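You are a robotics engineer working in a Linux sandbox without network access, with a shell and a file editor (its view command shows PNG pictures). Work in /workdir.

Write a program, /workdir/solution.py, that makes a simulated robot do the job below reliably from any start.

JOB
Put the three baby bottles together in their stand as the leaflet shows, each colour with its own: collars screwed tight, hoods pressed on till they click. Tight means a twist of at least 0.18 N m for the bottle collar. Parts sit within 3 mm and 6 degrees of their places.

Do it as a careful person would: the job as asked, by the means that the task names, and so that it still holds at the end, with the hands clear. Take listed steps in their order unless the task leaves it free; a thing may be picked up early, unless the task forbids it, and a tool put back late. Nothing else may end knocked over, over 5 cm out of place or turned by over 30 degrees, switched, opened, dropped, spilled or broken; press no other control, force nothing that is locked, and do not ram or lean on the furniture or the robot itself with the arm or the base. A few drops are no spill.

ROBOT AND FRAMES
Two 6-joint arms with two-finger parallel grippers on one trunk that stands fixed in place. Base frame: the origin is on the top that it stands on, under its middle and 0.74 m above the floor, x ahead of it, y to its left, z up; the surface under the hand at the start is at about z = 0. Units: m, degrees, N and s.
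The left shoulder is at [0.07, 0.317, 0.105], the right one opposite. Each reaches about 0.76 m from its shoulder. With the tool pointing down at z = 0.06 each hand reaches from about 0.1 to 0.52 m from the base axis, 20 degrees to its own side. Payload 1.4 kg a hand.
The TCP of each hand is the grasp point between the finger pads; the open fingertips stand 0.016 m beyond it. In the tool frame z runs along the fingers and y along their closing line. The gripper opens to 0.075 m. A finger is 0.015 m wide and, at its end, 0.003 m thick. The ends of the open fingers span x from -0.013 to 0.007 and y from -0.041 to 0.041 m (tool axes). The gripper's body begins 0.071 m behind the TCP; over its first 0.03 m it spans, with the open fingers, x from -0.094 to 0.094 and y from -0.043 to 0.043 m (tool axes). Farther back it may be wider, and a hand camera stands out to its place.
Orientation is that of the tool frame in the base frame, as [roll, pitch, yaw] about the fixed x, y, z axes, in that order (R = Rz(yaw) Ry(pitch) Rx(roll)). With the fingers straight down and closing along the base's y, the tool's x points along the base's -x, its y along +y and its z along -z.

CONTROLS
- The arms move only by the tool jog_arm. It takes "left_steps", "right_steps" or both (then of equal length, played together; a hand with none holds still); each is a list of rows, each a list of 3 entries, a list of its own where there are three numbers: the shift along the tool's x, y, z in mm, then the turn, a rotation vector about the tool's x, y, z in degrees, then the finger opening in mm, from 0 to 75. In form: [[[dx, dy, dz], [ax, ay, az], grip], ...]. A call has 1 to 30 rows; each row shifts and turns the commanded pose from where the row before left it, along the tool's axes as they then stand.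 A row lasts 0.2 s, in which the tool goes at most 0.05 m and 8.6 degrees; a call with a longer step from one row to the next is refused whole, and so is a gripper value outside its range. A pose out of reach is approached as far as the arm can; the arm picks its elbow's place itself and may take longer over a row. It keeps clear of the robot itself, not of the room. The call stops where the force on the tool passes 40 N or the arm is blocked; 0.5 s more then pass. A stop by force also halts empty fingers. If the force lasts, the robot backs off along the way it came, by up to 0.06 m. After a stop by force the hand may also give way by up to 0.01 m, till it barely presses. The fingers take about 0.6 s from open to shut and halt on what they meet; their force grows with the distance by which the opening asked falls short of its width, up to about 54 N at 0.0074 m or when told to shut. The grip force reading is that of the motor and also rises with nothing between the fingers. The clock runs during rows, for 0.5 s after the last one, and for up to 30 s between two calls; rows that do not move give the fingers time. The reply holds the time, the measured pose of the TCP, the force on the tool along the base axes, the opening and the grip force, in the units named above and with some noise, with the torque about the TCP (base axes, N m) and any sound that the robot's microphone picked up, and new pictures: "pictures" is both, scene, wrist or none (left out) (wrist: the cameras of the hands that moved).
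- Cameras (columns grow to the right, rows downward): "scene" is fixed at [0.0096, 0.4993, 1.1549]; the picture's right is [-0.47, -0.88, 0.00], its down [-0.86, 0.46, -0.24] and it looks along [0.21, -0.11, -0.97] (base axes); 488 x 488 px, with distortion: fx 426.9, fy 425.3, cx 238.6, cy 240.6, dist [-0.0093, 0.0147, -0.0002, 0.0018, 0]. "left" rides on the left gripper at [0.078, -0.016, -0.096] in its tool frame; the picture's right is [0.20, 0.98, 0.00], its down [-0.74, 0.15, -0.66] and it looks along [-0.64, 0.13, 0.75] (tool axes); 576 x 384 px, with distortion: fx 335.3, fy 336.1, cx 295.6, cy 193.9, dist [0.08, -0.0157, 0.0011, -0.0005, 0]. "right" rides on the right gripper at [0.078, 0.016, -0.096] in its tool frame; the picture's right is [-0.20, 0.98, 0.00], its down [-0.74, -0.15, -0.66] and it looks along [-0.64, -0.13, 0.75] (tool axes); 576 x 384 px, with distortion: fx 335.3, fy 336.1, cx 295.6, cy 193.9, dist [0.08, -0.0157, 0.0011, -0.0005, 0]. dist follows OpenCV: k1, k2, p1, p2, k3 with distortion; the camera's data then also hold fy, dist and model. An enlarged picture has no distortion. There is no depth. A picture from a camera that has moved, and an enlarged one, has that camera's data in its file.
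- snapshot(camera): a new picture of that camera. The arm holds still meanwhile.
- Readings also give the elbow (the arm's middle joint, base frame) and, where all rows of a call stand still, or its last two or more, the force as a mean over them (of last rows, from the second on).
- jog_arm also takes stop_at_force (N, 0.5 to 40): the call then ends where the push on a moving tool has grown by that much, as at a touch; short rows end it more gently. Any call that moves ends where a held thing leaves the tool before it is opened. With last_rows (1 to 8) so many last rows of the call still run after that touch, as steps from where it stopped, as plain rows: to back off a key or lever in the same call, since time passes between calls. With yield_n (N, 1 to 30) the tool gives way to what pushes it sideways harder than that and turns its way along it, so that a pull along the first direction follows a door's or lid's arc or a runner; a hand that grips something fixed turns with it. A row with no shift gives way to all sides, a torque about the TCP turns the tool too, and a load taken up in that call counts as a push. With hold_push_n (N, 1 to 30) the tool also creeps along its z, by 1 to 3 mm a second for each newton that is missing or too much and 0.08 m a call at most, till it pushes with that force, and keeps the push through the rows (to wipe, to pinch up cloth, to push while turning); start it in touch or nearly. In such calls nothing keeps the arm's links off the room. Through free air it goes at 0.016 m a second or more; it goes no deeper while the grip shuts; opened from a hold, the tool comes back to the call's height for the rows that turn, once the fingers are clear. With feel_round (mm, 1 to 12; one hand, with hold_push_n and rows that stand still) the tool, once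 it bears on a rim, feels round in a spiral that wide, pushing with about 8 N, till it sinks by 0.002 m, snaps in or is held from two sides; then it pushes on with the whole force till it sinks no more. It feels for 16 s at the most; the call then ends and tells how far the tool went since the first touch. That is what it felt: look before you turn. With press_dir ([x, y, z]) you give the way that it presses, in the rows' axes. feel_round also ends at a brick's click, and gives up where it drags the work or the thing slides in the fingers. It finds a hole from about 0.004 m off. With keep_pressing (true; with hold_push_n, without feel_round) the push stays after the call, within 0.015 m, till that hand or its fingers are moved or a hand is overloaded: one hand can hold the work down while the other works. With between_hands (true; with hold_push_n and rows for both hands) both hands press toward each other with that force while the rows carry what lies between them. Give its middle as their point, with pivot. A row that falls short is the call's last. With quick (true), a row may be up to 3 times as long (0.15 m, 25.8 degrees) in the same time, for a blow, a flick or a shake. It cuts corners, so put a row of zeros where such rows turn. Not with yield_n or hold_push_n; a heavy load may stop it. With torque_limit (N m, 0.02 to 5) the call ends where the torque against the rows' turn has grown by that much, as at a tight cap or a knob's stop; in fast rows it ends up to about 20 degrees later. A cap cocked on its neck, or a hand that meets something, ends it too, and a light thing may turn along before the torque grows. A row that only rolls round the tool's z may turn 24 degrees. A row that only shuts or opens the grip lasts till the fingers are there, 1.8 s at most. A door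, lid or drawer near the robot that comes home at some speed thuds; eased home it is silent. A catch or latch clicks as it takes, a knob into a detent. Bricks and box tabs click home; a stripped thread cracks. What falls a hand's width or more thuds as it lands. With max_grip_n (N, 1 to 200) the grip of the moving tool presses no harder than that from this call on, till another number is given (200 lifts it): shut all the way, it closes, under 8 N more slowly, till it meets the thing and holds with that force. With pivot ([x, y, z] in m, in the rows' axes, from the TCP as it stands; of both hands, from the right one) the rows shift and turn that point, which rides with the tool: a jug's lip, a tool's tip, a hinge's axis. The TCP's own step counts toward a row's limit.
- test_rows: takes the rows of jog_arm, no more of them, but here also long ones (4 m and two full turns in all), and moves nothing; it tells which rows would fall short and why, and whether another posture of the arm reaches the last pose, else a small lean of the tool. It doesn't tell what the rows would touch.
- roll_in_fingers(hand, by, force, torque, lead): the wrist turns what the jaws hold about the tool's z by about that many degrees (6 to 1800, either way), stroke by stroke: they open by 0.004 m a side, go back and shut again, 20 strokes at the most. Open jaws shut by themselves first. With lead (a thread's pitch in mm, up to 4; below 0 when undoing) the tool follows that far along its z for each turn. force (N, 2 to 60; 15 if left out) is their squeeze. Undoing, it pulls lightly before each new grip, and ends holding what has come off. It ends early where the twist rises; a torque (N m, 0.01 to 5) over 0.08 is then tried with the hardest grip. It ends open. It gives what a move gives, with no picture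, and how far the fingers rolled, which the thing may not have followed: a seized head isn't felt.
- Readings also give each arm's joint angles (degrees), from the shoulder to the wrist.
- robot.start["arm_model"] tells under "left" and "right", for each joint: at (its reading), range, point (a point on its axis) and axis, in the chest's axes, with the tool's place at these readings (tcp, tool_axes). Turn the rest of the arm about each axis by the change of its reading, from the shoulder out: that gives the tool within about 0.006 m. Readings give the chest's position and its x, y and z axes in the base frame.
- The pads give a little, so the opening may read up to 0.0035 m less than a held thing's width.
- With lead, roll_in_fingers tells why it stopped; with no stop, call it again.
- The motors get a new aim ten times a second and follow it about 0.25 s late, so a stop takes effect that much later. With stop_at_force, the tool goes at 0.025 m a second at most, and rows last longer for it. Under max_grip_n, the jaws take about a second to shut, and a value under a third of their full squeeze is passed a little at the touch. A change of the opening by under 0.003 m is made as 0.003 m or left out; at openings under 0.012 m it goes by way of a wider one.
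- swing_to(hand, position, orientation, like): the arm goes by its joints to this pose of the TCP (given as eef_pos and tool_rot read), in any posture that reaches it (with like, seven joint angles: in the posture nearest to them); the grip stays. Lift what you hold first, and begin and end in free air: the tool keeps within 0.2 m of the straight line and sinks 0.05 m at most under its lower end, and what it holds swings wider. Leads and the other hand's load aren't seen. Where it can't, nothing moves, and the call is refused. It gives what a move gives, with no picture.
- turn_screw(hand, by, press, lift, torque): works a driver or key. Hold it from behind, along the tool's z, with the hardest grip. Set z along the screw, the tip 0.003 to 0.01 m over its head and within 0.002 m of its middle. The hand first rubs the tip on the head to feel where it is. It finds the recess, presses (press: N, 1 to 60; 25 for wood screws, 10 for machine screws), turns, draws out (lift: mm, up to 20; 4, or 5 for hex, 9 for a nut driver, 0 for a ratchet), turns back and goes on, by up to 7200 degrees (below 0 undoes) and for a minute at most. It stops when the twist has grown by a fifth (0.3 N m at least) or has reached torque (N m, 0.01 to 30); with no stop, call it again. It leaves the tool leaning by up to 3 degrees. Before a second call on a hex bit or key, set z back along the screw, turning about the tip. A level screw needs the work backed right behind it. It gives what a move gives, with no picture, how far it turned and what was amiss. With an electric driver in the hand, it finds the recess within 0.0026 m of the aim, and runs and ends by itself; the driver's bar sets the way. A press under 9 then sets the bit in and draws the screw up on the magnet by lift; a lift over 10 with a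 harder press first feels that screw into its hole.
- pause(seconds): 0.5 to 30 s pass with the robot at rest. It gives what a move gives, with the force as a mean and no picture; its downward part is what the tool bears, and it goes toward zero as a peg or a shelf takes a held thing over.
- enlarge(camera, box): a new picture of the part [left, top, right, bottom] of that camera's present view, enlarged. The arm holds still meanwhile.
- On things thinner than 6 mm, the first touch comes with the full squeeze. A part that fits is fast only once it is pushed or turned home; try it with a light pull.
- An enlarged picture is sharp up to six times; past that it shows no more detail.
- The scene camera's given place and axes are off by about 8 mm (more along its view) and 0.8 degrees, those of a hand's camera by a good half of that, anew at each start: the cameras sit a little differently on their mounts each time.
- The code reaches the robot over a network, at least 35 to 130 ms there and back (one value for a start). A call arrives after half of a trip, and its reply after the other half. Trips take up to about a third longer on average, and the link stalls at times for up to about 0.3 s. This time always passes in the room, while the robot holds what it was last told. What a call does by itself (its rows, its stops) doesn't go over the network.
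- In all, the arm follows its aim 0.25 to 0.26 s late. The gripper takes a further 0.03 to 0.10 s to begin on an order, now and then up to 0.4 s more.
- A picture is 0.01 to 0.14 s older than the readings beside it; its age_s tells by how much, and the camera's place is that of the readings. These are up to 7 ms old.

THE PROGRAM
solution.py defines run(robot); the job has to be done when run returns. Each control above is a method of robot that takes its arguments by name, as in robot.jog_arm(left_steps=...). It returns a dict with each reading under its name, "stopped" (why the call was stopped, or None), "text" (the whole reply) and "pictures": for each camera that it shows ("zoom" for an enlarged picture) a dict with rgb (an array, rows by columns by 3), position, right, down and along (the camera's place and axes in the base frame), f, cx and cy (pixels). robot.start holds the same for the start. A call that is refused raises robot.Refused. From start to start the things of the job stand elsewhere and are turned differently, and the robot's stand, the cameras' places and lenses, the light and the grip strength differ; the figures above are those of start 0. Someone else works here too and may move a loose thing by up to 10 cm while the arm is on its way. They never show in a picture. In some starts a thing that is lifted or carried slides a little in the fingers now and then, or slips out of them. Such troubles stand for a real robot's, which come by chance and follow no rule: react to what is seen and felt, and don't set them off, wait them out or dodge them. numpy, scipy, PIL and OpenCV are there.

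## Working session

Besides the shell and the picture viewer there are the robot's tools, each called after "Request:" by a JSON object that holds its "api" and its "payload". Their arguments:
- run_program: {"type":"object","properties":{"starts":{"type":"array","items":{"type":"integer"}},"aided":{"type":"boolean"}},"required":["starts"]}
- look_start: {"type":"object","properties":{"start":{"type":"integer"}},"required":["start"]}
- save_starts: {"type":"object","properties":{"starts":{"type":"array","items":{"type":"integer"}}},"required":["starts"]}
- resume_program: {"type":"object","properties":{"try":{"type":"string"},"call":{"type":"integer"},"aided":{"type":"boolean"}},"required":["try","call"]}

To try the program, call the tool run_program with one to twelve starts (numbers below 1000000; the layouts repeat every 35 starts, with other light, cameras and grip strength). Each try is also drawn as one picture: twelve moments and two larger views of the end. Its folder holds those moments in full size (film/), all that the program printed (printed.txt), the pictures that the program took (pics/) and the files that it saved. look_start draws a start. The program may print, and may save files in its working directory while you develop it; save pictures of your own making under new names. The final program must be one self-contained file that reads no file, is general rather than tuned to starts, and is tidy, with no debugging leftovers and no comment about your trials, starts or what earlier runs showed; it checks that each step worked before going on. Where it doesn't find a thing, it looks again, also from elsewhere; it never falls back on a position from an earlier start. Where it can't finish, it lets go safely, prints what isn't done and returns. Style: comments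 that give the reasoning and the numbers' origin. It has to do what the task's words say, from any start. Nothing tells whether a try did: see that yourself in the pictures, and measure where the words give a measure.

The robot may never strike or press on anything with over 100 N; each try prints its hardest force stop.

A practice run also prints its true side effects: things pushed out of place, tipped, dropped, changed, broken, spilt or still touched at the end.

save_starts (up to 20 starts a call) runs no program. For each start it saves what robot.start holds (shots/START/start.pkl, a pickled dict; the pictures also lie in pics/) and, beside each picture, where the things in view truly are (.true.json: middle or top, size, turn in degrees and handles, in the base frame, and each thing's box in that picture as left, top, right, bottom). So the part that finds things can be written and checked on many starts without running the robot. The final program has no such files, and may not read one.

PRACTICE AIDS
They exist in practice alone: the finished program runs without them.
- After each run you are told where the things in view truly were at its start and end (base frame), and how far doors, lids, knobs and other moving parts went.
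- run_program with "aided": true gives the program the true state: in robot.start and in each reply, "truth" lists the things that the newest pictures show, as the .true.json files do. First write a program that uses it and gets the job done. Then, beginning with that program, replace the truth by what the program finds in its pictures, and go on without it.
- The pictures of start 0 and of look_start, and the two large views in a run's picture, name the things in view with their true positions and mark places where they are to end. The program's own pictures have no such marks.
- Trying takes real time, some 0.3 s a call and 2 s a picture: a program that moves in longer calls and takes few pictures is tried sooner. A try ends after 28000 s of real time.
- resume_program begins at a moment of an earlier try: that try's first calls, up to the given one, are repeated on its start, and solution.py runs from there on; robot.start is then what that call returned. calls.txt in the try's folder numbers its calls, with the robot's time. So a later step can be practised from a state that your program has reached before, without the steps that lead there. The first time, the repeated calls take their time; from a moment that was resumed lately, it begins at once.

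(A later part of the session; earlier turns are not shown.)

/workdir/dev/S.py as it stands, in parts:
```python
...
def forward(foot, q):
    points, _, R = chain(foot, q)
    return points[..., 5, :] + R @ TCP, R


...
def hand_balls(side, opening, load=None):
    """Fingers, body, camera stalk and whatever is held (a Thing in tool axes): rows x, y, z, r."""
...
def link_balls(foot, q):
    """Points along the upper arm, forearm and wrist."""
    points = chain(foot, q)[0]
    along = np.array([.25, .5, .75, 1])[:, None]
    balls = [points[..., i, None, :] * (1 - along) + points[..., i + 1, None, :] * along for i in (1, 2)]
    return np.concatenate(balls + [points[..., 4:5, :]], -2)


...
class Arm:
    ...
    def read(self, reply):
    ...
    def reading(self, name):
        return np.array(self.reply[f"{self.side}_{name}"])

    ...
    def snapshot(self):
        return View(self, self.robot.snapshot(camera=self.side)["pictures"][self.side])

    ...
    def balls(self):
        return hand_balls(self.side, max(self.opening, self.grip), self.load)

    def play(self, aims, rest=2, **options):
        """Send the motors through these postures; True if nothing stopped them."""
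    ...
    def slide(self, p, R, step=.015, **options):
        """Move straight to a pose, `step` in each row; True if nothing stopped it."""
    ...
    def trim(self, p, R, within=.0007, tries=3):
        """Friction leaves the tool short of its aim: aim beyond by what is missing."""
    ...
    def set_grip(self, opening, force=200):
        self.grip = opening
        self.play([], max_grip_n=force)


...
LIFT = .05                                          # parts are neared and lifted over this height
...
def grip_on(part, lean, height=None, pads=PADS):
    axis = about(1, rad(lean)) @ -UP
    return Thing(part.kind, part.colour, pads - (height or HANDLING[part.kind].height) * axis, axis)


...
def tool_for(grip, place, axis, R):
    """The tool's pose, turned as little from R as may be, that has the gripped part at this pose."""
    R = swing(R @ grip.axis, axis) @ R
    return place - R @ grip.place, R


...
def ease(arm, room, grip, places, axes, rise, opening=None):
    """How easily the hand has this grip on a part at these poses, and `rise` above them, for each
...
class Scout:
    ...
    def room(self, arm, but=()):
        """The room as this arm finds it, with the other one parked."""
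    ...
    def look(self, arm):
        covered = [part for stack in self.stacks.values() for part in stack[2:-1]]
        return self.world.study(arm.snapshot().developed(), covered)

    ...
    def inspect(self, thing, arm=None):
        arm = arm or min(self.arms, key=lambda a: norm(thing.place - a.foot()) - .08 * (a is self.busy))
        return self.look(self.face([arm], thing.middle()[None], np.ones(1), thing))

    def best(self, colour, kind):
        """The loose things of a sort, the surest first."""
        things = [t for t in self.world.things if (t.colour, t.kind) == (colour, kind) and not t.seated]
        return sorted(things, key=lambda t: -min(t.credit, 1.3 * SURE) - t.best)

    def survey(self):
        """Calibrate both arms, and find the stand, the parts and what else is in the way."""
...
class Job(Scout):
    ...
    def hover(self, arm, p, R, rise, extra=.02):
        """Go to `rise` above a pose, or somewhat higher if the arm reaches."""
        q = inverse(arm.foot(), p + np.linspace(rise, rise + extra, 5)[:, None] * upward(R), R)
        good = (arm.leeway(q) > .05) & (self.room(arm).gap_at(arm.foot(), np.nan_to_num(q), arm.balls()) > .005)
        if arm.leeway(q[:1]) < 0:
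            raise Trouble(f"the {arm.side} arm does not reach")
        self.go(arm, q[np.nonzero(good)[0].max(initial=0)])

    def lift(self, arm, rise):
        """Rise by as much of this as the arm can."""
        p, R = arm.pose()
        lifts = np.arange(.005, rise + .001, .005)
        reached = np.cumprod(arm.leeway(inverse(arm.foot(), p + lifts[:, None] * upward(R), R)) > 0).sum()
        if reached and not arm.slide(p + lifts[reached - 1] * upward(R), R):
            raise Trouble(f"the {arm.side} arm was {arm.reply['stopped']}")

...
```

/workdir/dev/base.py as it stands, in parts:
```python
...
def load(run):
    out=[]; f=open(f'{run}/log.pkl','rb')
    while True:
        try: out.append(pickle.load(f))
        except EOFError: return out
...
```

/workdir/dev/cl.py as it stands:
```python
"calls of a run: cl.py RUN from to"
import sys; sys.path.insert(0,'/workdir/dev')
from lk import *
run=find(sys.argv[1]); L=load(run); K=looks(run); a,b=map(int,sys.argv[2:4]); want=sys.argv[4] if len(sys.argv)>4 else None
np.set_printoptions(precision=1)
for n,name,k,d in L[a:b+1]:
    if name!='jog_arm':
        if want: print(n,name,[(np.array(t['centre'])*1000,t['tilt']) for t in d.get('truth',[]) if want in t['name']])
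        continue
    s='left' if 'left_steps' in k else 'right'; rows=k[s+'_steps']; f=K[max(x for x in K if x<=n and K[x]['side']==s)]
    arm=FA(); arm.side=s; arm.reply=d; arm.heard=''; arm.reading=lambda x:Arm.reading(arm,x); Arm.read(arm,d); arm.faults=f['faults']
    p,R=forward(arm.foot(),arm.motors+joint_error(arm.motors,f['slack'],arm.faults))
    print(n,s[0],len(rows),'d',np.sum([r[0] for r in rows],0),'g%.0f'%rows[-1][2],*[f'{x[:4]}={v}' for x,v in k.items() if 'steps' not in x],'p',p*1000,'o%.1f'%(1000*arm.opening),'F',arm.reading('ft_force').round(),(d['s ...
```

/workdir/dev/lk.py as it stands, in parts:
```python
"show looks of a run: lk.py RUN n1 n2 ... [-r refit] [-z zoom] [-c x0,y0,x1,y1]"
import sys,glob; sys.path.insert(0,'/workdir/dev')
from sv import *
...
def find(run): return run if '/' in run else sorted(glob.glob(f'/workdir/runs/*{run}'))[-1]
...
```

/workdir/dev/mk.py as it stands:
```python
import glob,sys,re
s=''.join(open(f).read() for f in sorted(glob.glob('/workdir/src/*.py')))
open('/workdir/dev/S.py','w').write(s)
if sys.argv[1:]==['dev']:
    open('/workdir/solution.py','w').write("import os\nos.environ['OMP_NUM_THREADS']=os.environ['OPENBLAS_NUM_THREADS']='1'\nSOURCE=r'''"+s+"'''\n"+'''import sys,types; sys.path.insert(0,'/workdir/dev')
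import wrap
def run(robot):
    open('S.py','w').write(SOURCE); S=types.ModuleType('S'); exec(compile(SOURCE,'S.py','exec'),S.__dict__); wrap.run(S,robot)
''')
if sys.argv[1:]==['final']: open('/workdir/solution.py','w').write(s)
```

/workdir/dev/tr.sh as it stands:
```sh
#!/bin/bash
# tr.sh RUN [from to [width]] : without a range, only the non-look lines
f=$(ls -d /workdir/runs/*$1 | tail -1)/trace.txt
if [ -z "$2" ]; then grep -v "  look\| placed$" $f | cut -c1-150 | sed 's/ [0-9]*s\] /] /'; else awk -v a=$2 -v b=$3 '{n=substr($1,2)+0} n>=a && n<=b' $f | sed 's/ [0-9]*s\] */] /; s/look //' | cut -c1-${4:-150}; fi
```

```bash
cd /workdir; cat > /tmp/a.py <<'E'
import sys; sys.path.insert(0,'/workdir/dev')
from lk import *
from scipy.optimize import differential_evolution
G=pickle.load(open(find('020_start1')+'/guard.pkl','rb'))
Q=np.array([g[0] for g in G]); bad=np.array(['short' in t and '8' in t.split('(')[0] for *_,t in G])
F=BASE['right']; p,R=forward(F,Q); balls=hand_balls('right',.06); balls=np.r_[balls[:-15:3],balls[-15:]]; H=p[:,None]+balls[:,:3]@R.swapaxes(1,2); r0=balls[:,3]
grp=np.r_[[0]*(len(balls)-15),[1]*9,[2]*3,[3]*3]
Lk=link_balls(F,Q)
def box(c,h): d=abs(H-c)-h; return norm(np.maximum(d,0),axis=-1)+np.minimum(d.max(-1),0)
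rp=np.hypot(H[...,0],H[...,1]); lp=np.hypot(Lk[:,4:,0],Lk[:,4:,1]).min(1); own=norm(H[...,:2]-F[:2],axis=-1); up=norm(H[:,:,None]-Lk[:,None,:3],axis=-1).min(2)
def gaps(x):
    r=r0+np.r_[0,x[:3]][grp]
    return np.stack([np.minimum((rp-r).min(1)-x[3],lp-x[4]),(np.hypot(own,np.maximum(H[...,2]-x[5],0))-r).min(1)-x[6],(up-r).min(1)-x[7],
      (box([-.1,0,0],[.1+x[8],x[9],x[10]])-r).min(1),(box([x[14],-.3,0],[x[11],x[12],x[13]])-r).min(1)])
def cost(x): g=gaps(x).min(0)*np.where(bad,1,-1); return np.log1p(np.exp(np.clip(g/.002,-30,4))).sum()
o=differential_evolution(cost,[(-.02,.03)]*3+[(0,.1),(0,.12),(0,.2),(.02,.1),(0,.08),(-.05,.08),(.05,.5),(0,.1),(.02,.12),(.02,.15),(0,.1),(0,.1)],maxiter=120,popsize=6,seed=0,polish=False)
g=gaps(o.x); print(o.x*1000,o.fun,[(int((g.argmin(0)[bad]==k).sum())) for k in range(5)]); g=g.min(0)
print('bad with gap',np.sort(g[bad])[-14:]*1000,'good with gap',np.sort(g[~bad])[:14]*1000)
E
time python3 /tmp/a.py 2>&1 | tail -58
```

```text
[  0.59 -16.89 -12.86  23.3    5.77  95.03  75.45  48.32  38.23  61.09  80.03  38.96 114.75  63.75  53.85] 92.03592630354521 [38, 161, 18, 67, 64]
bad with gap [ 2.49  2.99  3.32  3.45  3.46  3.47  3.79  8.27 12.89 13.32 13.85 16.2  17.36 24.54] good with gap [-18.1  -12.63  -5.31  -4.91  -2.18  -1.98  -1.96  -1.76  -1.29  -0.72  -0.39  -0.31  -0.19   0.21]
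real	0m52.350s
user	0m51.646s
sys	0m0.091s
```

```bash
cd /workdir; for s in 1 2 3; do tail -1 runs/019_start$s/trace.txt | cut -c1-60; done; dev/tr.sh 019_start3 | grep -v "push\| put \|sits True" | cut -c1-125 | sed -n '10,200p' | awk '!/turned|end  /||NR>42'
```

```text
[85 189s]   look r  survey pr83/3 gr84/10 yr64/8 pc86/9
[39 87s]   look r  survey ph90/4 yr87/10 gh88/4 pc88/10 bt50
[959 1308s]   end  [ 0.4  2.2 21.3] [-0.34  0.3   0.09] None
[226] the blue vent caught 5 mm above its seat
[246] the blue vent caught 5 mm above its seat
[247] trouble: the blue vent does not go in
[269] the blue vent caught 5 mm above its seat
[288] the blue vent caught 4 mm above its seat
[298] the blue vent caught 5 mm above its seat
[299] trouble: the blue vent does not go in
[301] set_down blue vent
[307] let_go off [0. 0. 0.] F [-0.1  0.3  6.4] 
[312] grip blue vent [0.55 0.6  0.02] axis [-0.57  0.75  0.33] left lean 50 q [ 44.  64.  35.  67.  23. -76.] 0.1s
[343] let_go off [3.14 1.82 8.73] F [-0.6 -0.7  1.6] 
[350] grip blue vent [0.44 0.8  0.02] axis [-0.65  0.72  0.24] left lean 115 q [ 49.  64.  36.  52. -35. -76.] 0.8s
[360] set_down blue vent
[366] let_go off [0. 0. 0.] F [-0.1 -1.3  0. ] stopped in row 5 (left hand): the force on the too
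[373] grip blue vent [0.15 0.57 0.02] axis [-0.36  0.91  0.23] left lean 55 q [ 88.  31.  96.  71.  16. -17.] 0.1s
[395] let_go off [-0.4  -0.05  6.77] F [-1.6  0.2  2. ] 
[402] grip blue vent [0.21 0.21 0.02] axis [ 0.98 -0.    0.2 ] left lean 50 q [-20.  18. 118.  70.   9. -17.] 0.1s
[423] the blue vent caught 4 mm above its seat
[428] let_go off [ 3.06 -0.31  8.99] F [-0.1 -0.2  4.1] 
[435] grip beige teat [0.45 0.5  0.02] axis [ 0.01 -0.01  1.  ] left lean 25 q [28. 22. 97. 36.  0.  2.] 0.2s
[487] let_go off [-0.02 -0.54 -0.53] F [2.4 0.2 1. ] 
[492] grip beige teat [0.21 0.67 0.02] axis [-0.25  0.    0.97] left lean 25 q [ 72.  25.  91.  63. -11. -99.] 0.1s
[513] let_go off [1.27 0.22 3.42] F [-1.8  0.2  7.9] 
[520] sits False [-10.04  -3.4    3.58] tilt 5.4
[520] trouble: the beige teat does not sit in its place
[523] grip beige teat [0.33 0.72 0.02] axis [0.03 0.35 0.94] left lean 35 q [ 60.  48.  55.  62.  -1. -17.] 0.1s
[570] the beige teat caught 5 mm above its seat
[593] the beige teat caught 5 mm above its seat
[614] the beige teat caught 7 mm above its seat
[614] trouble: the beige teat does not go in
[655] the beige teat caught 5 mm above its seat
[676] the beige teat caught 6 mm above its seat
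[700] let_go off [-0.86  0.78 -0.7 ] F [ 3.2 -0.2  1.8] 
[708] grip beige teat [0.27 0.33 0.14] axis [-0.06 -0.09  0.99] left lean 55 q [-33. -49. 137.  60. -55. -50.] 0.4s
[737] the beige teat caught 5 mm above its seat
[742] the beige teat caught 5 mm above its seat
[763] let_go off [0.56 0.26 1.25] F [-1.4  0.7  3.1] 
[770] grip green collar [0.22 0.06 0.02] axis [-0.02  0.01  1.  ] left lean 25 q [-59.  -9. 136.  27.   0.   2.] 0.2s
[790] let_go off [-0.39 -0.4   0.49] F [ 1.  -0.2  7.7] 
[795] grip pink collar [0.52 0.06 0.02] axis [-0.    0.01  1.  ] left lean 25 q [-29.  40.  73.  41.   0.  -1.] 0.1s
[811] let_go off [0.93 0.68 0.92] F [-2.3  0.1  2.8] stopped in row 8 (left hand): the force on the too
[816] grip yellow collar [0.42 0.04 0.02] axis [0.   0.01 1.  ] left lean 25 q [-37.  23. 100.  32.   0.  -0.] 0.2s
[834] let_go off [0.44 0.23 0.82] F [-0.5  0.6  1.1] 
[837] stroke left 10 [ 80.   0. -80.]
[844]   turned 0 high 7.3 stops 0
[849]   end  [-0.7  0.8 15.7] [-0.12  0.24  0.06] None 
[854]   turned 159 high 6.2 stops 0
[858]   end  [-2.   0.6 13.2] [-0.12  0.19  0.07] None 
[863]   turned 317 high 4.7 stops 0
[868]   end  [-1.1  1.  14.8] [-0.05  0.2   0.06] None 
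[873]   turned 476 high 3.3 stops 0
[878]   end  [ 1.1  0.3 15.5] [-0.11  0.29  0.08] None 
[883]   turned 634 high 2.2 stops 0
[888]   end  [1.3 0.5 6.5] [-0.01  0.15 -0.06] stopped in row 24 (left hand): the torque grew by the amount asked; the comman
[892]   turned 791 high 1.4 stops 1
[897]   end  [-0.3  0.8  6.6] [ 0.02  0.01 -0.17] stopped in row 6 (left hand): the torque grew by the amount asked; the comm
[901]   turned 825 high 1.0 stops 2
[903] green collar tight
[903] stroke left 10 [ 90.  10. -70.]
[910]   turned 0 high 7.4 stops 0
[915]   end  [ 0.8 -0.4 19.2] [-0.23  0.3   0.1 ] None 
[921]   turned 157 high 6.2 stops 0
[926]   end  [ 0.3  0.5 17.5] [-0.21  0.27  0.06] None 
[932]   turned 315 high 4.9 stops 0
[937]   end  [ 0.2  1.  16.7] [-0.28  0.22  0.06] None 
[943]   turned 472 high 3.3 stops 0
[948]   end  [-0.5  0.7 18.7] [-0.25  0.32  0.05] None 
[954]   turned 630 high 2.0 stops 0
[959]   end  [ 0.4  2.2 21.3] [-0.34  0.3   0.09] None 
```

```bash
cd /workdir; dev/tr.sh 019_start3 204 232 120; python3 dev/cl.py 019_start3 212 230 | cut -c1-130;  dev/tr.sh 019_start3 492 520 120; python3 dev/cl.py 019_start3 505 515 | cut -c1-130; python3 dev/lk.py 019_start3 225 232 512 516 569 736 -z 2 -n 3 -c 170,0,430,220
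```

```text
[204] l  watch<line_up bv*27/4? e(2.0,0.8,0.1) t1/1 bv75/10 gb84/5 e(1.1,0.8,-0.7) t1/0 yb93/6
[208] l  watch<line_up bv*34/3? e(0.8,0.3,2.3) t0/1 bv76/9 gb85/5 e(1.1,0.8,-0.7) t1/0 yb91/6
[209] the blue vent caught 6 mm above its seat
[213] l  watch<line_up bv*33/3? e(0.7,0.2,2.4) t0/1 bv77/10 gb83/5 e(1.1,0.6,-0.7) t1/0 yb88/6
[216] l  watch<line_up bv*32/3? e(1.4,0.5,2.9) t0/0 bv74/10 gb84/5 e(1.2,0.6,-0.7) t1/0 yb91/6
[219] l  watch<line_up bv*28/4? e(1.5,0.6,3.4) t0/1 bv79/10 gb84/5 e(1.3,0.6,-0.7) t1/0 yb90/6
[222] l  watch<line_up bv*38/4? e(1.1,0.3,2.4) t0/1 bv80/10 gb85/5 e(1.3,0.6,-0.7) t1/0 yb89/6
[226] the blue vent caught 5 mm above its seat
[232] l  watch<line_up bv*33/3? e(0.7,0.8,2.6) t1/1 bv79/9 gb83/5 e(1.5,0.7,-0.7) t0/0 yb95/6
212 l 2 d [ 2.5 -0.1  0.5] g0 p [353.5 312.6 144.1] o35.2 F [-0. -0.  1.]  
214 l 2 d [-1.2  1.1  0.3] g0 p [354.  313.9 143.2] o35.2 F [-1. -1. -2.]  
215 l 2 d [-0.4  0.4 -1. ] g0 p [353.3 313.  144.2] o35.2 F [ 2. -0.  1.]  
217 l 2 d [-1.7  0.7  0.2] g0 p [353.9 313.8 145.1] o35.2 F [-0. -1. -2.]  
218 l 2 d [1.2 0.3 0.5] g0 p [353.4 314.2 144.2] o35.2 F [1. 0. 1.]  
220 l 2 d [-1.3 -0.3  0.3] g0 p [353.2 313.7 144.8] o35.2 F [ 2. -0.  1.]  
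221 l 2 d [ 0.4 -0.4  0.6] g0 p [353.2 313.1 144.4] o35.2 F [0. 1. 1.]  
223 l 2 d [-1.5 -0.1  0.7] g0 p [353.  313.3 142.9] o35.2 F [0. 0. 2.]  
224 l 2 d [-1.2  0.2 -0.3] g0 p [353.5 313.6 143.1] o35.2 F [1. 0. 2.]  
225 l 2 d [-1.   0.1 -0.5] g0 p [353.9 314.1 143.6] o35.2 F [-1.  0. -2.]  
226 l 6 d [10.2 -0.5  6.8] g0 stop=9 p [357.2 314.  136.5] o35.2 F [1. 0. 4.]  
227 l 3 d [-13.9   0.3  -8.8] g0 p [358.  314.4 150.2] o35.2 F [-1. -1. -2.]  
228 l 2 d [7.5 0.8 0.2] g0 p [354.2 313.5 145.7] o35.2 F [ 0. -0.  0.]  
229 l 2 d [ 1.6 -0.4  0.4] g0 p [352.6 312.9 143.4] o35.2 F [1. 0. 1.]  
230 l 2 d [-1.  -0.   0.2] g0 p [352.8 312.7 143.5] o35.2 F [-1.  1. -2.]  
[492] l  inspect<find bt91/10 bt85/10
[492] grip beige teat [0.21 0.67 0.02] axis [-0.25  0.    0.97] left lean 25 q [ 72.  25.  91.  63. -11. -99.] 0.1s
[494] l  pick bt77/8 e(3.2,2.1,2.0) t15/15
[499] l  watch<pick bt*71/6 e(2.4,1.3,-0.8) t15/16
[499] put beige teat lean 25 open 0.0081 q [  8. -30. 117.  67.   0.   3.]
[501] l  watch<line_up bt*57/6 e(3.7,3.3,0.3) t4/1 pc89/3 bv80/6 e(0.9,1.5,-0.1) t1/0 bv98/4 gb85/8 yb78/6 bt71/10
[503] l  watch<line_up bt*65/6 e(3.7,3.0,0.3) t2/4 bv75/4 e(1.0,1.5,-0.2) t1/0 bv97/3 gb78/7 yb84/5 bt72/10
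[508] l  watch<line_up bt*70/6 e(3.5,3.1,0.4) t1/3 bv77/3 e(0.9,1.6,-0.3) t1/0 bv97/3 gb79/7 yb87/5 bt73/9
[512] l  watch<line_up bt*72/6 e(3.1,3.2,-0.1) t0/1 bv77/3 e(0.8,1.6,-0.3) t1/0 bv97/3 gb78/7 yb85/5 bt72/9
[513] let_go off [1.27 0.22 3.42] F [-1.8  0.2  7.9] 
[516] l  sits pc91/5 bv92/4 gb85/8 yb78/5 bt69/10 bt59/6 e(9.6,3.2,-0.9) t3/15
[518] l  inspect<sits gb73/8 pb75/7 yb72/4 bt80/5 bt63/10 e(5.7,2.2,2.5) t4/15
[520] l  inspect<sits pr72/3 yr82/6 gr86/6 bv67/3 e(1.0,2.5,-0.5) t1/0 bv93/5 gb64/10 pb68/9 yb67/10 bt66/9 bt65/10 e(5.
[520] sits False [-10.04  -3.4    3.58] tilt 5.4
[520] trouble: the beige teat does not sit in its place
505 l 2 d [1.  0.4 0.6] g0 p [266.7 332.4 174.9] o8.1 F [2. 1. 2.]  
506 l 2 d [ 0.5  0.1 -0.7] g0 p [266.6 332.5 175.1] o8.1 F [-0.  0. -0.]  
507 l 2 d [ 0.6  0.2 -0.5] g0 p [266.6 333.9 175.8] o8.1 F [ 1. -0. -2.]  
509 l 2 d [0.1 0.  0.2] g0 p [268.4 333.3 176.8] o8.1 F [-0. -0.  0.]  
510 l 2 d [ 2.6 -0.4  0.3] g0 p [266.8 332.4 175.9] o8.1 F [-1. -2. -0.]  
511 l 2 d [1.1 0.2 0.2] g0 p [266.  332.6 175.3] o8.1 F [ 1. -0.  1.]  
513 l 4 d [ 3.8 -0.3  6.5] g0 stop=9 p [266.5 332.6 170.8] o8.1 F [-2.  0.  8.]  
514 l 2 d [0. 0. 0.] g29 max_=200 p [266.  332.6 168.5] o29.2 F [1. 0. 0.]  
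515 l 7 d [-32.6   2.  -56.7] g29 p [266.3 332.1 231.6] o29.2 F [-1.  0. -2.]  
```

View /workdir/v/a.png

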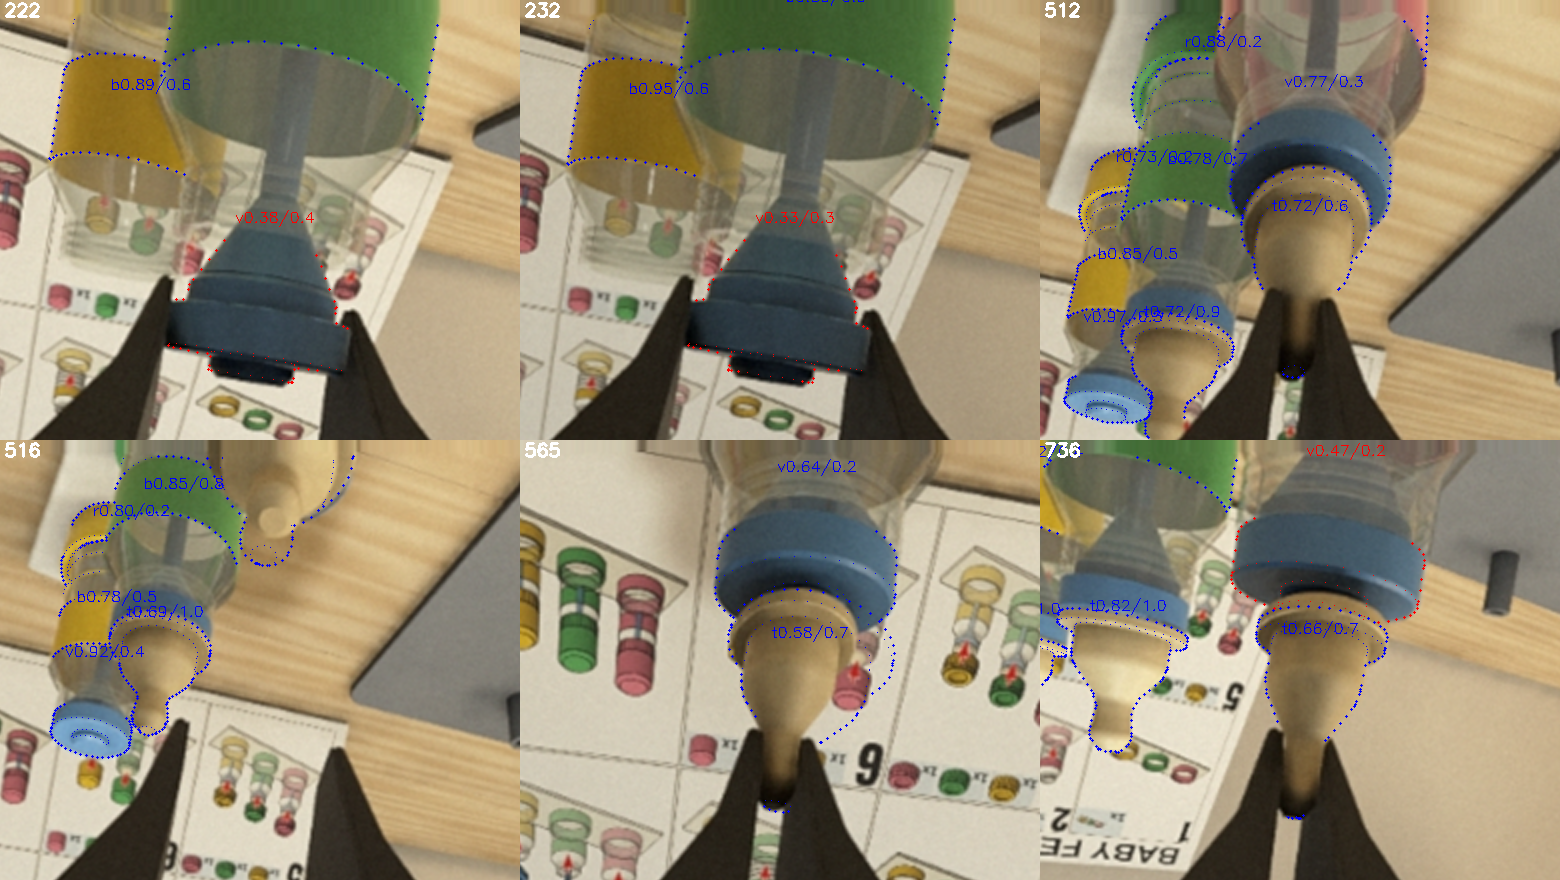

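```bash
cd /workdir; mkdir -p dev/exp; python3 - <<'E'
s=open('dev/mk.py').read()
s=s.replace("if sys.argv[1:]==['dev']:","if sys.argv[1:2]==['dev']:\n    for x in sys.argv[2:]: s+='\\n'+open(f'/workdir/dev/exp/{x}.py').read()")
open('dev/mk.py','w').write(s)
E
cat > dev/exp/squash.py <<'E'
def run(robot):
    job = Job(robot); job.survey()
    for skip,lean in ((0,25),(1,45)):
        part = [t for t in job.best("beige","teat") if t.axis[2]>.99][skip]
        job.inspect(part); grip=grip_on(part,lean)
        score,arm,R=max(((s.max(),a,R[0,s.argmax()]) for a in job.arms for s,R in [ease(a,job.room(a,[part]),grip,part.place[None],part.axis[None],LIFT)]),key=lambda x:x[0])
        arm.grip=.03; job.hover(arm,*tool_for(grip,part.place,part.axis,R),LIFT); job.look(arm)
        p,R=tool_for(grip,part.place,part.axis,R); arm.slide(p,R,.012); arm.trim(p,R); job.look(arm)
        for f in (1.5,3,5,8,15):
            arm.set_grip(0,f); o=arm.opening; arm.play([],rest=5); print('force',f,o,arm.opening,arm.reading('gripper_force')); robot.snapshot(camera=arm.side)
        arm.set_grip(.03); job.look(arm)
        arm.set_grip(0,3); arm.play([],rest=5); job.lift(arm,.05); print('lifted',arm.opening); robot.snapshot(camera=arm.side); arm.slide(p,R,.012); arm.set_grip(.03); job.lift(arm,.06)
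E
python3 dev/mk.py dev squash
```

```text
(no output)
```

Request:
{"api": "run_program", "payload": {"starts": [5], "aided": true}}

```text
start 5: the program ran to its end; ended at 335 s after 181 calls; force stops 0; side effects: none; picture: runs/021_start5/film.png
truly, at the start (base frame, m): bottle stand middle [0.416, -0.289, 0.016], turned -37.0 degrees; baby bottle middle [0.395, 0.11, 0.063], turned 78.0 degrees; bottle vent middle [0.193, 0.133, 0.012], turned -157.0 degrees; bottle teat middle [0.169, -0.017, 0.019], turned 136.0 degrees; baby bottle middle [0.512, -0.02, 0.063], turned -125.0 degrees; bottle vent middle [0.545, 0.248, 0.012], turned -85.0 degrees; bottle teat middle [0.339, 0.016, 0.027], turned 35.0 degrees; baby bottle middle [0.31, 0.111, 0.063], turned 120.0 degrees; bottle vent middle [0.415, 0.202, 0.017], turned 2.0 degrees; bottle teat middle [0.428, 0.018, 0.027], turned -90.0 degrees; bottle collar middle [0.548, -0.502, 0.019], turned -1.0 degrees; teat hood middle [0.356, -0.581, 0.032], turned -167.0 degrees; bottle collar middle [0.203, -0.607, 0.019], turned 88.0 degrees; teat hood middle [0.445, -0.566, 0.032], turned 3.0 degrees; bottle collar middle [0.399, -0.655, 0.022], turned -2.0 degrees; teat hood middle [0.198, -0.445, 0.028], turned 82.0 degrees
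truly, at the end (base frame, m): bottle stand middle [0.416, -0.289, 0.016], turned -37.0 degrees; bottle vent middle [0.193, 0.133, 0.012], turned -157.0 degrees; bottle teat middle [0.167, -0.01, 0.019], turned 139.0 degrees; bottle vent middle [0.545, 0.248, 0.012], turned -85.0 degrees; bottle teat middle [0.337, 0.013, 0.027], turned 36.0 degrees; bottle vent middle [0.415, 0.202, 0.017], turned 2.0 degrees; bottle collar middle [0.548, -0.502, 0.019], turned -1.0 degrees; teat hood middle [0.356, -0.581, 0.032], turned -167.0 degrees; bottle collar middle [0.203, -0.607, 0.019], turned 88.0 degrees; teat hood middle [0.445, -0.566, 0.032], turned 3.0 degrees; bottle collar middle [0.399, -0.655, 0.022], turned -2.0 degrees; teat hood middle [0.198, -0.445, 0.028], turned 82.0 degrees; drying board middle [0.375, 0.085, 0.022], turned -90.0 degrees; drying board middle [0.377, -0.565, 0.004], turned -87.0 degrees
END {'green': 0, 'pink': 0, 'yellow': 0} 0 troubles 0 calls 181 robot 335 wall 286 cpu 34
```

```bash
cd /workdir; ls; wc -l src/*.py; ls runs | tail -20; cat src/00_head.py src/10_kin.py src/15_parts.py
```

```text
dev
old
pics
runs
shots
solution.py
src
start0
v
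   72 src/00_head.py
   67 src/10_kin.py
   83 src/15_parts.py
   56 src/17_hand.py
   26 src/18_faults.py
  373 src/20_sight.py
  246 src/30_world.py
  105 src/40_plan.py
  139 src/45_arm.py
   70 src/47_hold.py
  157 src/50_job.py
  431 src/60_job.py
 1825 total
st_h.pkl
st_i.pkl
st_j.pkl
st_k.pkl
st_l.pkl
st_m.pkl
st_n.pkl
st_o0.pkl
st_o1.pkl
st_o2.pkl
st_o3.pkl
st_p0.pkl
st_p1.pkl
st_p2.pkl
st_p3.pkl
st_q.pkl
st_r.pkl
st_s.pkl
st_t.pkl
st_u.pkl
from collections import Counter, namedtuple
from copy import copy

import cv2
import numpy as np
from scipy.linalg import block_diag
from scipy.ndimage import map_coordinates
from scipy.optimize import least_squares
from scipy.spatial import ConvexHull
from scipy.spatial.transform import Rotation

rad, deg, norm = np.radians, np.degrees, np.linalg.norm
UP = np.array([0., 0., 1.])
SIDES = ("left", "right")
CHANCE = np.random.default_rng(0)


class Trouble(Exception):
    """A step did not come out as it should; the caller looks again and tries anew."""


# ------------------------------------------------------------------------------ geometry

def unit(v):
    return v / np.maximum(norm(v, axis=-1, keepdims=True), 1e-12)


def about(axis, angle):
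    """Rotation matrices round coordinate axis 0, 1 or 2."""
    angle = np.asarray(angle, float)
    i, j = (axis + 1) % 3, (axis + 2) % 3
    R = np.zeros(angle.shape + (3, 3))
    R[..., axis, axis] = 1
    R[..., i, i] = R[..., j, j] = np.cos(angle)
    R[..., j, i] = np.sin(angle)
    R[..., i, j] = -R[..., j, i]
    return R


def turn(vector):
    return Rotation.from_rotvec(vector).as_matrix()


def turn_of(R):
    return Rotation.from_matrix(R).as_rotvec()


def apply(R, v):
    return (R @ np.asarray(v)[..., None])[..., 0]


def angle_between(a, b):
    return np.arccos(np.clip(np.sum(a * b, -1), -1, 1))


def swing(a, b):
    """The least rotation that takes direction a to direction b."""
    return turn(unit(np.cross(a, b) + [0, 1e-9, 0]) * angle_between(a, b)[..., None])


def frame(axis):
    """The frame whose z is the axis and whose y is level."""
    return about(2, np.arctan2(axis[..., 1], axis[..., 0])) @ about(1, angle_between(axis, UP))


def ramp(x, low, high):
    return np.clip((x - low) / (high - low), 0, 1)


def camera_pose(picture):
    axes = np.array([picture["right"], picture["down"], picture["along"]]).T
    return np.array(picture["position"]), turn(turn_of(axes))


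# ------------------------------------------------------------------------------ kinematics
# Lengths and ranges are those of robot.start["arm_model"], with the angles counted so that
# both arms are alike: R = Rz(q0) Ry(q1 + q2 + q3) Rx(q4) Rz(q5).

BASE = {"left": np.array([.06, .3, 0]), "right": np.array([.06, -.3, 0])}
SHOULDER_OUT, SHOULDER_UP = .02, .105
UPPER_ARM, FOREARM, FOREARM_BEND, WRIST = .264, .25226, rad(13.76), .074
TCP = np.array([.044, 0, .1663])                    # from the wrist point, in tool axes
LOWEST = {"left": rad([-173, -88, 2, -88, -88, -118]), "right": rad([-148, -88, 2, -88, -88, -118])}
HIGHEST = {"left": rad([148, 118, 175, 88, 88, 118]), "right": rad([173, 118, 175, 88, 88, 118])}


def chain(foot, q):
    """A point on each joint's axis, the six axes and the tool's axes, for any stack of postures."""
    q = np.asarray(q)
    heading = about(2, q[..., 0])
    pitch = q[..., 1] + q[..., 2] + q[..., 3]
    points = [foot + 0 * q[..., :3], foot + heading @ [SHOULDER_OUT, 0, SHOULDER_UP]]
    for length, lean in ((UPPER_ARM, q[..., 1]), (FOREARM, q[..., 1] + q[..., 2] - FOREARM_BEND),
                         (WRIST, pitch)):
        points.append(points[-1] + length * (heading @ about(1, lean))[..., 2])
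    wrist = heading @ about(1, pitch)
    R = wrist @ about(0, q[..., 4]) @ about(2, q[..., 5])
    axes = [heading[..., 2]] + 3 * [heading[..., 1]] + [wrist[..., 0], R[..., 2]]
    return np.stack(points + points[-1:], -2), np.stack(axes, -2), R


def forward(foot, q):
    points, _, R = chain(foot, q)
    return points[..., 5, :] + R @ TCP, R


def inverse(foot, p, R):
    """The elbow-up posture for a tool pose; NaN where the wrist is out of reach."""
    w = p - R @ TCP - foot
    heading = np.arctan2(w[..., 1], w[..., 0])
    M = about(2, -heading) @ R
    pitch = np.arctan2(M[..., 0, 2], M[..., 2, 2]) % (2 * np.pi)
    r = np.hypot(w[..., 0], w[..., 1]) - SHOULDER_OUT - WRIST * np.sin(pitch)
    z = w[..., 2] - SHOULDER_UP - WRIST * np.cos(pitch)
    c = (r * r + z * z - UPPER_ARM ** 2 - FOREARM ** 2) / (2 * UPPER_ARM * FOREARM)
    bend = np.where(abs(c) < 1, np.arccos(np.clip(c, -1, 1)), np.nan)
    lean = np.arctan2(r, z) - np.arctan2(FOREARM * np.sin(bend), UPPER_ARM + FOREARM * c)
    elbow = bend + FOREARM_BEND
    return np.stack([heading, lean, elbow, pitch - lean - elbow,
                     -np.arcsin(np.clip(M[..., 1, 2], -1, 1)),
                     np.arctan2(M[..., 1, 0], M[..., 1, 1])], -1)


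def jacobian(foot, q, point):
    """How far a point that rides on the tool shifts (last axis) per turn of each joint."""
    points, axes, _ = chain(foot, q)
    return np.cross(axes, point[..., None, :] - points)


def weight_torque(q):
    """Torque of the arm's weight on each joint. The masses (kg) are rough ones for an arm of
    this size: they only give the sag its shape, its amount is fitted."""
    points, axes, R = chain(0, q)
    middles = (points[..., 1:5, :] + points[..., 2:, :]) / 2
    middles = np.concatenate([middles, (points[..., 5, :] + R @ [.005, 0, .07])[..., None, :]], -2)
    weights = -9.81 * np.array([1.47, .98, .47, .4, .7])
    carried = np.triu(np.ones((6, 6)))[:, 1:] * weights
    lever = carried @ middles - carried.sum(1)[:, None] * points
    return np.sum(axes * np.cross(lever, UP), -1)


# ------------------------------------------------------------------------------ the parts
# Every part is a solid of revolution. OUTLINE: (radius, height) in mm up its opaque skin,
# measured on enlarged pictures. BULK: cylinders (radius, from, to) in mm that enclose it.
# A part's place is the middle of its foot, its axis points to its top.

OUTLINE = {
    "bottle": [(26, 54.7), (26, 82.6)],              # the rest of it is clear plastic
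    "vent": [(0, 0), (3, 0), (4, 1), (4, 47.3), (15, 66.8), (15, 71), (18.4, 71), (18.4, 79.3),
             (8.6, 79.3), (8.6, 83), (0, 83)],
    "teat": [(0, 0), (18.5, 0), (18.5, 2.5), (13.8, 2.5), (13.8, 10.2), (12.9, 13), (6.4, 20.6),
             (5.2, 24), (6.2, 31.5), (5.6, 33.8), (3, 36.6), (0, 37)],
    "collar": [(20, 0), (25.4, 0), (26.1, 1.2), (26.1, 18.8), (25.5, 19.4), (22.3, 19.4), (22.5, 25.7),
               (21.6, 26.7), (14.5, 26.7), (14.5, 24.7), (20, 24.7), (20, 0)],
    "hood": [(0, 45), (23, 45), (23, 0), (25.8, 0), (25.8, 40.7), (19.8, 46.6), (0, 46.6)],
    "ring": [(26.5, 0), (31, 0), (31, 23), (27.7, 23), (26.5, 21.4), (26.5, 0)]}
# A bottle's clear wall pales what lies behind it, so it counts as hiding that.
COVER = {**OUTLINE, "bottle": [(0, 0), (25.5, 0), (26, 85), (18.5, 98), (18.5, 110), (0, 110)]}
PRINTED = {"bottle": [(25.75, 15.4), (25.75, 27.8), (25.75, 40.2)]}       # the measuring lines
BULK = {"bottle": [(26, 0, 92), (19, 92, 110)], "vent": [(4.5, 0, 50), (11, 50, 61), (18.5, 61, 83)],
        "teat": [(18.5, 0, 2.5), (14, 0, 17), (6.5, 17, 37)], "collar": [(26.1, 0, 27)],
        "hood": [(26, 0, 47)], "ring": [(31, -8, 23)]}
MIDDLE = {"bottle": .0687, "vent": .062, "teat": .01, "collar": .013, "hood": .023, "ring": .012}    # of what shows
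COLOURS = ("green", "pink", "yellow")
KINDS = {"pink": ("ring", "bottle", "collar", "hood"), "green": ("ring", "bottle", "collar", "hood"),
         "yellow": ("ring", "bottle", "collar", "hood"), "blue": ("vent",), "beige": ("teat",)}
PEG_TOP, PEG_RADIUS, PEG_PITCH = .044, .0085, .105  # the three drying pegs on one of the boards
BOARD = .008                                        # thickness of the boards and the stand's plate


class Thing:
    """A part in some frame: the base's, a camera's, or the tool's if an arm is its holder."""

    def __init__(self, kind, colour, place, axis, dent=0 * UP):
        self.kind, self.colour, self.place, self.axis = kind, colour, place, axis
        self.dent = dent                            # a grip flattens rubber along this, by its length squared
        self.holder, self.seated = None, False
        self.credit = 0                             # grows with each sighting, drops with each miss
        self.best = 0                               # its best score in any picture
        self.sense = 0                              # evidence that a lying bottle is this way round
        self.rested = False                         # whether the filter knows that it touches the table

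    def __str__(self):
        return f"{self.colour} {self.kind}"

    def at(self, height):
        return self.place + height * self.axis

    def middle(self):
        return self.at(MIDDLE[self.kind])

    def axes(self):
        return (np.eye(3) - np.outer(self.dent, self.dent)) @ frame(self.axis)

    def state(self):
        return np.r_[self.place, self.axis]

    def nudge(self, change):
        self.place, self.axis = self.place + change[:3], unit(self.axis + change[3:])

    def carried(self, p, R):
        """The same part, seen from outside a frame that stands at p, R."""
        return Thing(self.kind, self.colour, p + R @ self.place, R @ self.axis, R @ self.dent)

    def within(self, p, R):
        return self.carried(-R.T @ p, R.T)

    def reversed(self):
        return Thing(self.kind, self.colour, self.at(2 * MIDDLE[self.kind]), -self.axis)

    def lowest(self):
        """Radius and height of the rim that comes nearest the table, and that rim's lowest z."""
        r, h = np.array([(r, h) for r, *ends in BULK[self.kind] for h in ends]).T / 1000
        z = self.place[2] + h * self.axis[2] - r * np.hypot(*self.axis[:2])
        return r[z.argmin()], h[z.argmin()], z.min()

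    def spread(self, shift, tilt):
        """Covariance of the state for these likely shifts (m) and tilts (rad) about the middle."""
        lever = np.vstack([-MIDDLE[self.kind] * np.eye(3), np.eye(3)])
        covariance = lever @ (tilt ** 2 * (np.eye(3) - np.outer(self.axis, self.axis)) + 1e-8 * np.eye(3)) @ lever.T
        covariance[:3, :3] += np.diag(np.square(shift) * np.ones(3))
        return covariance
```

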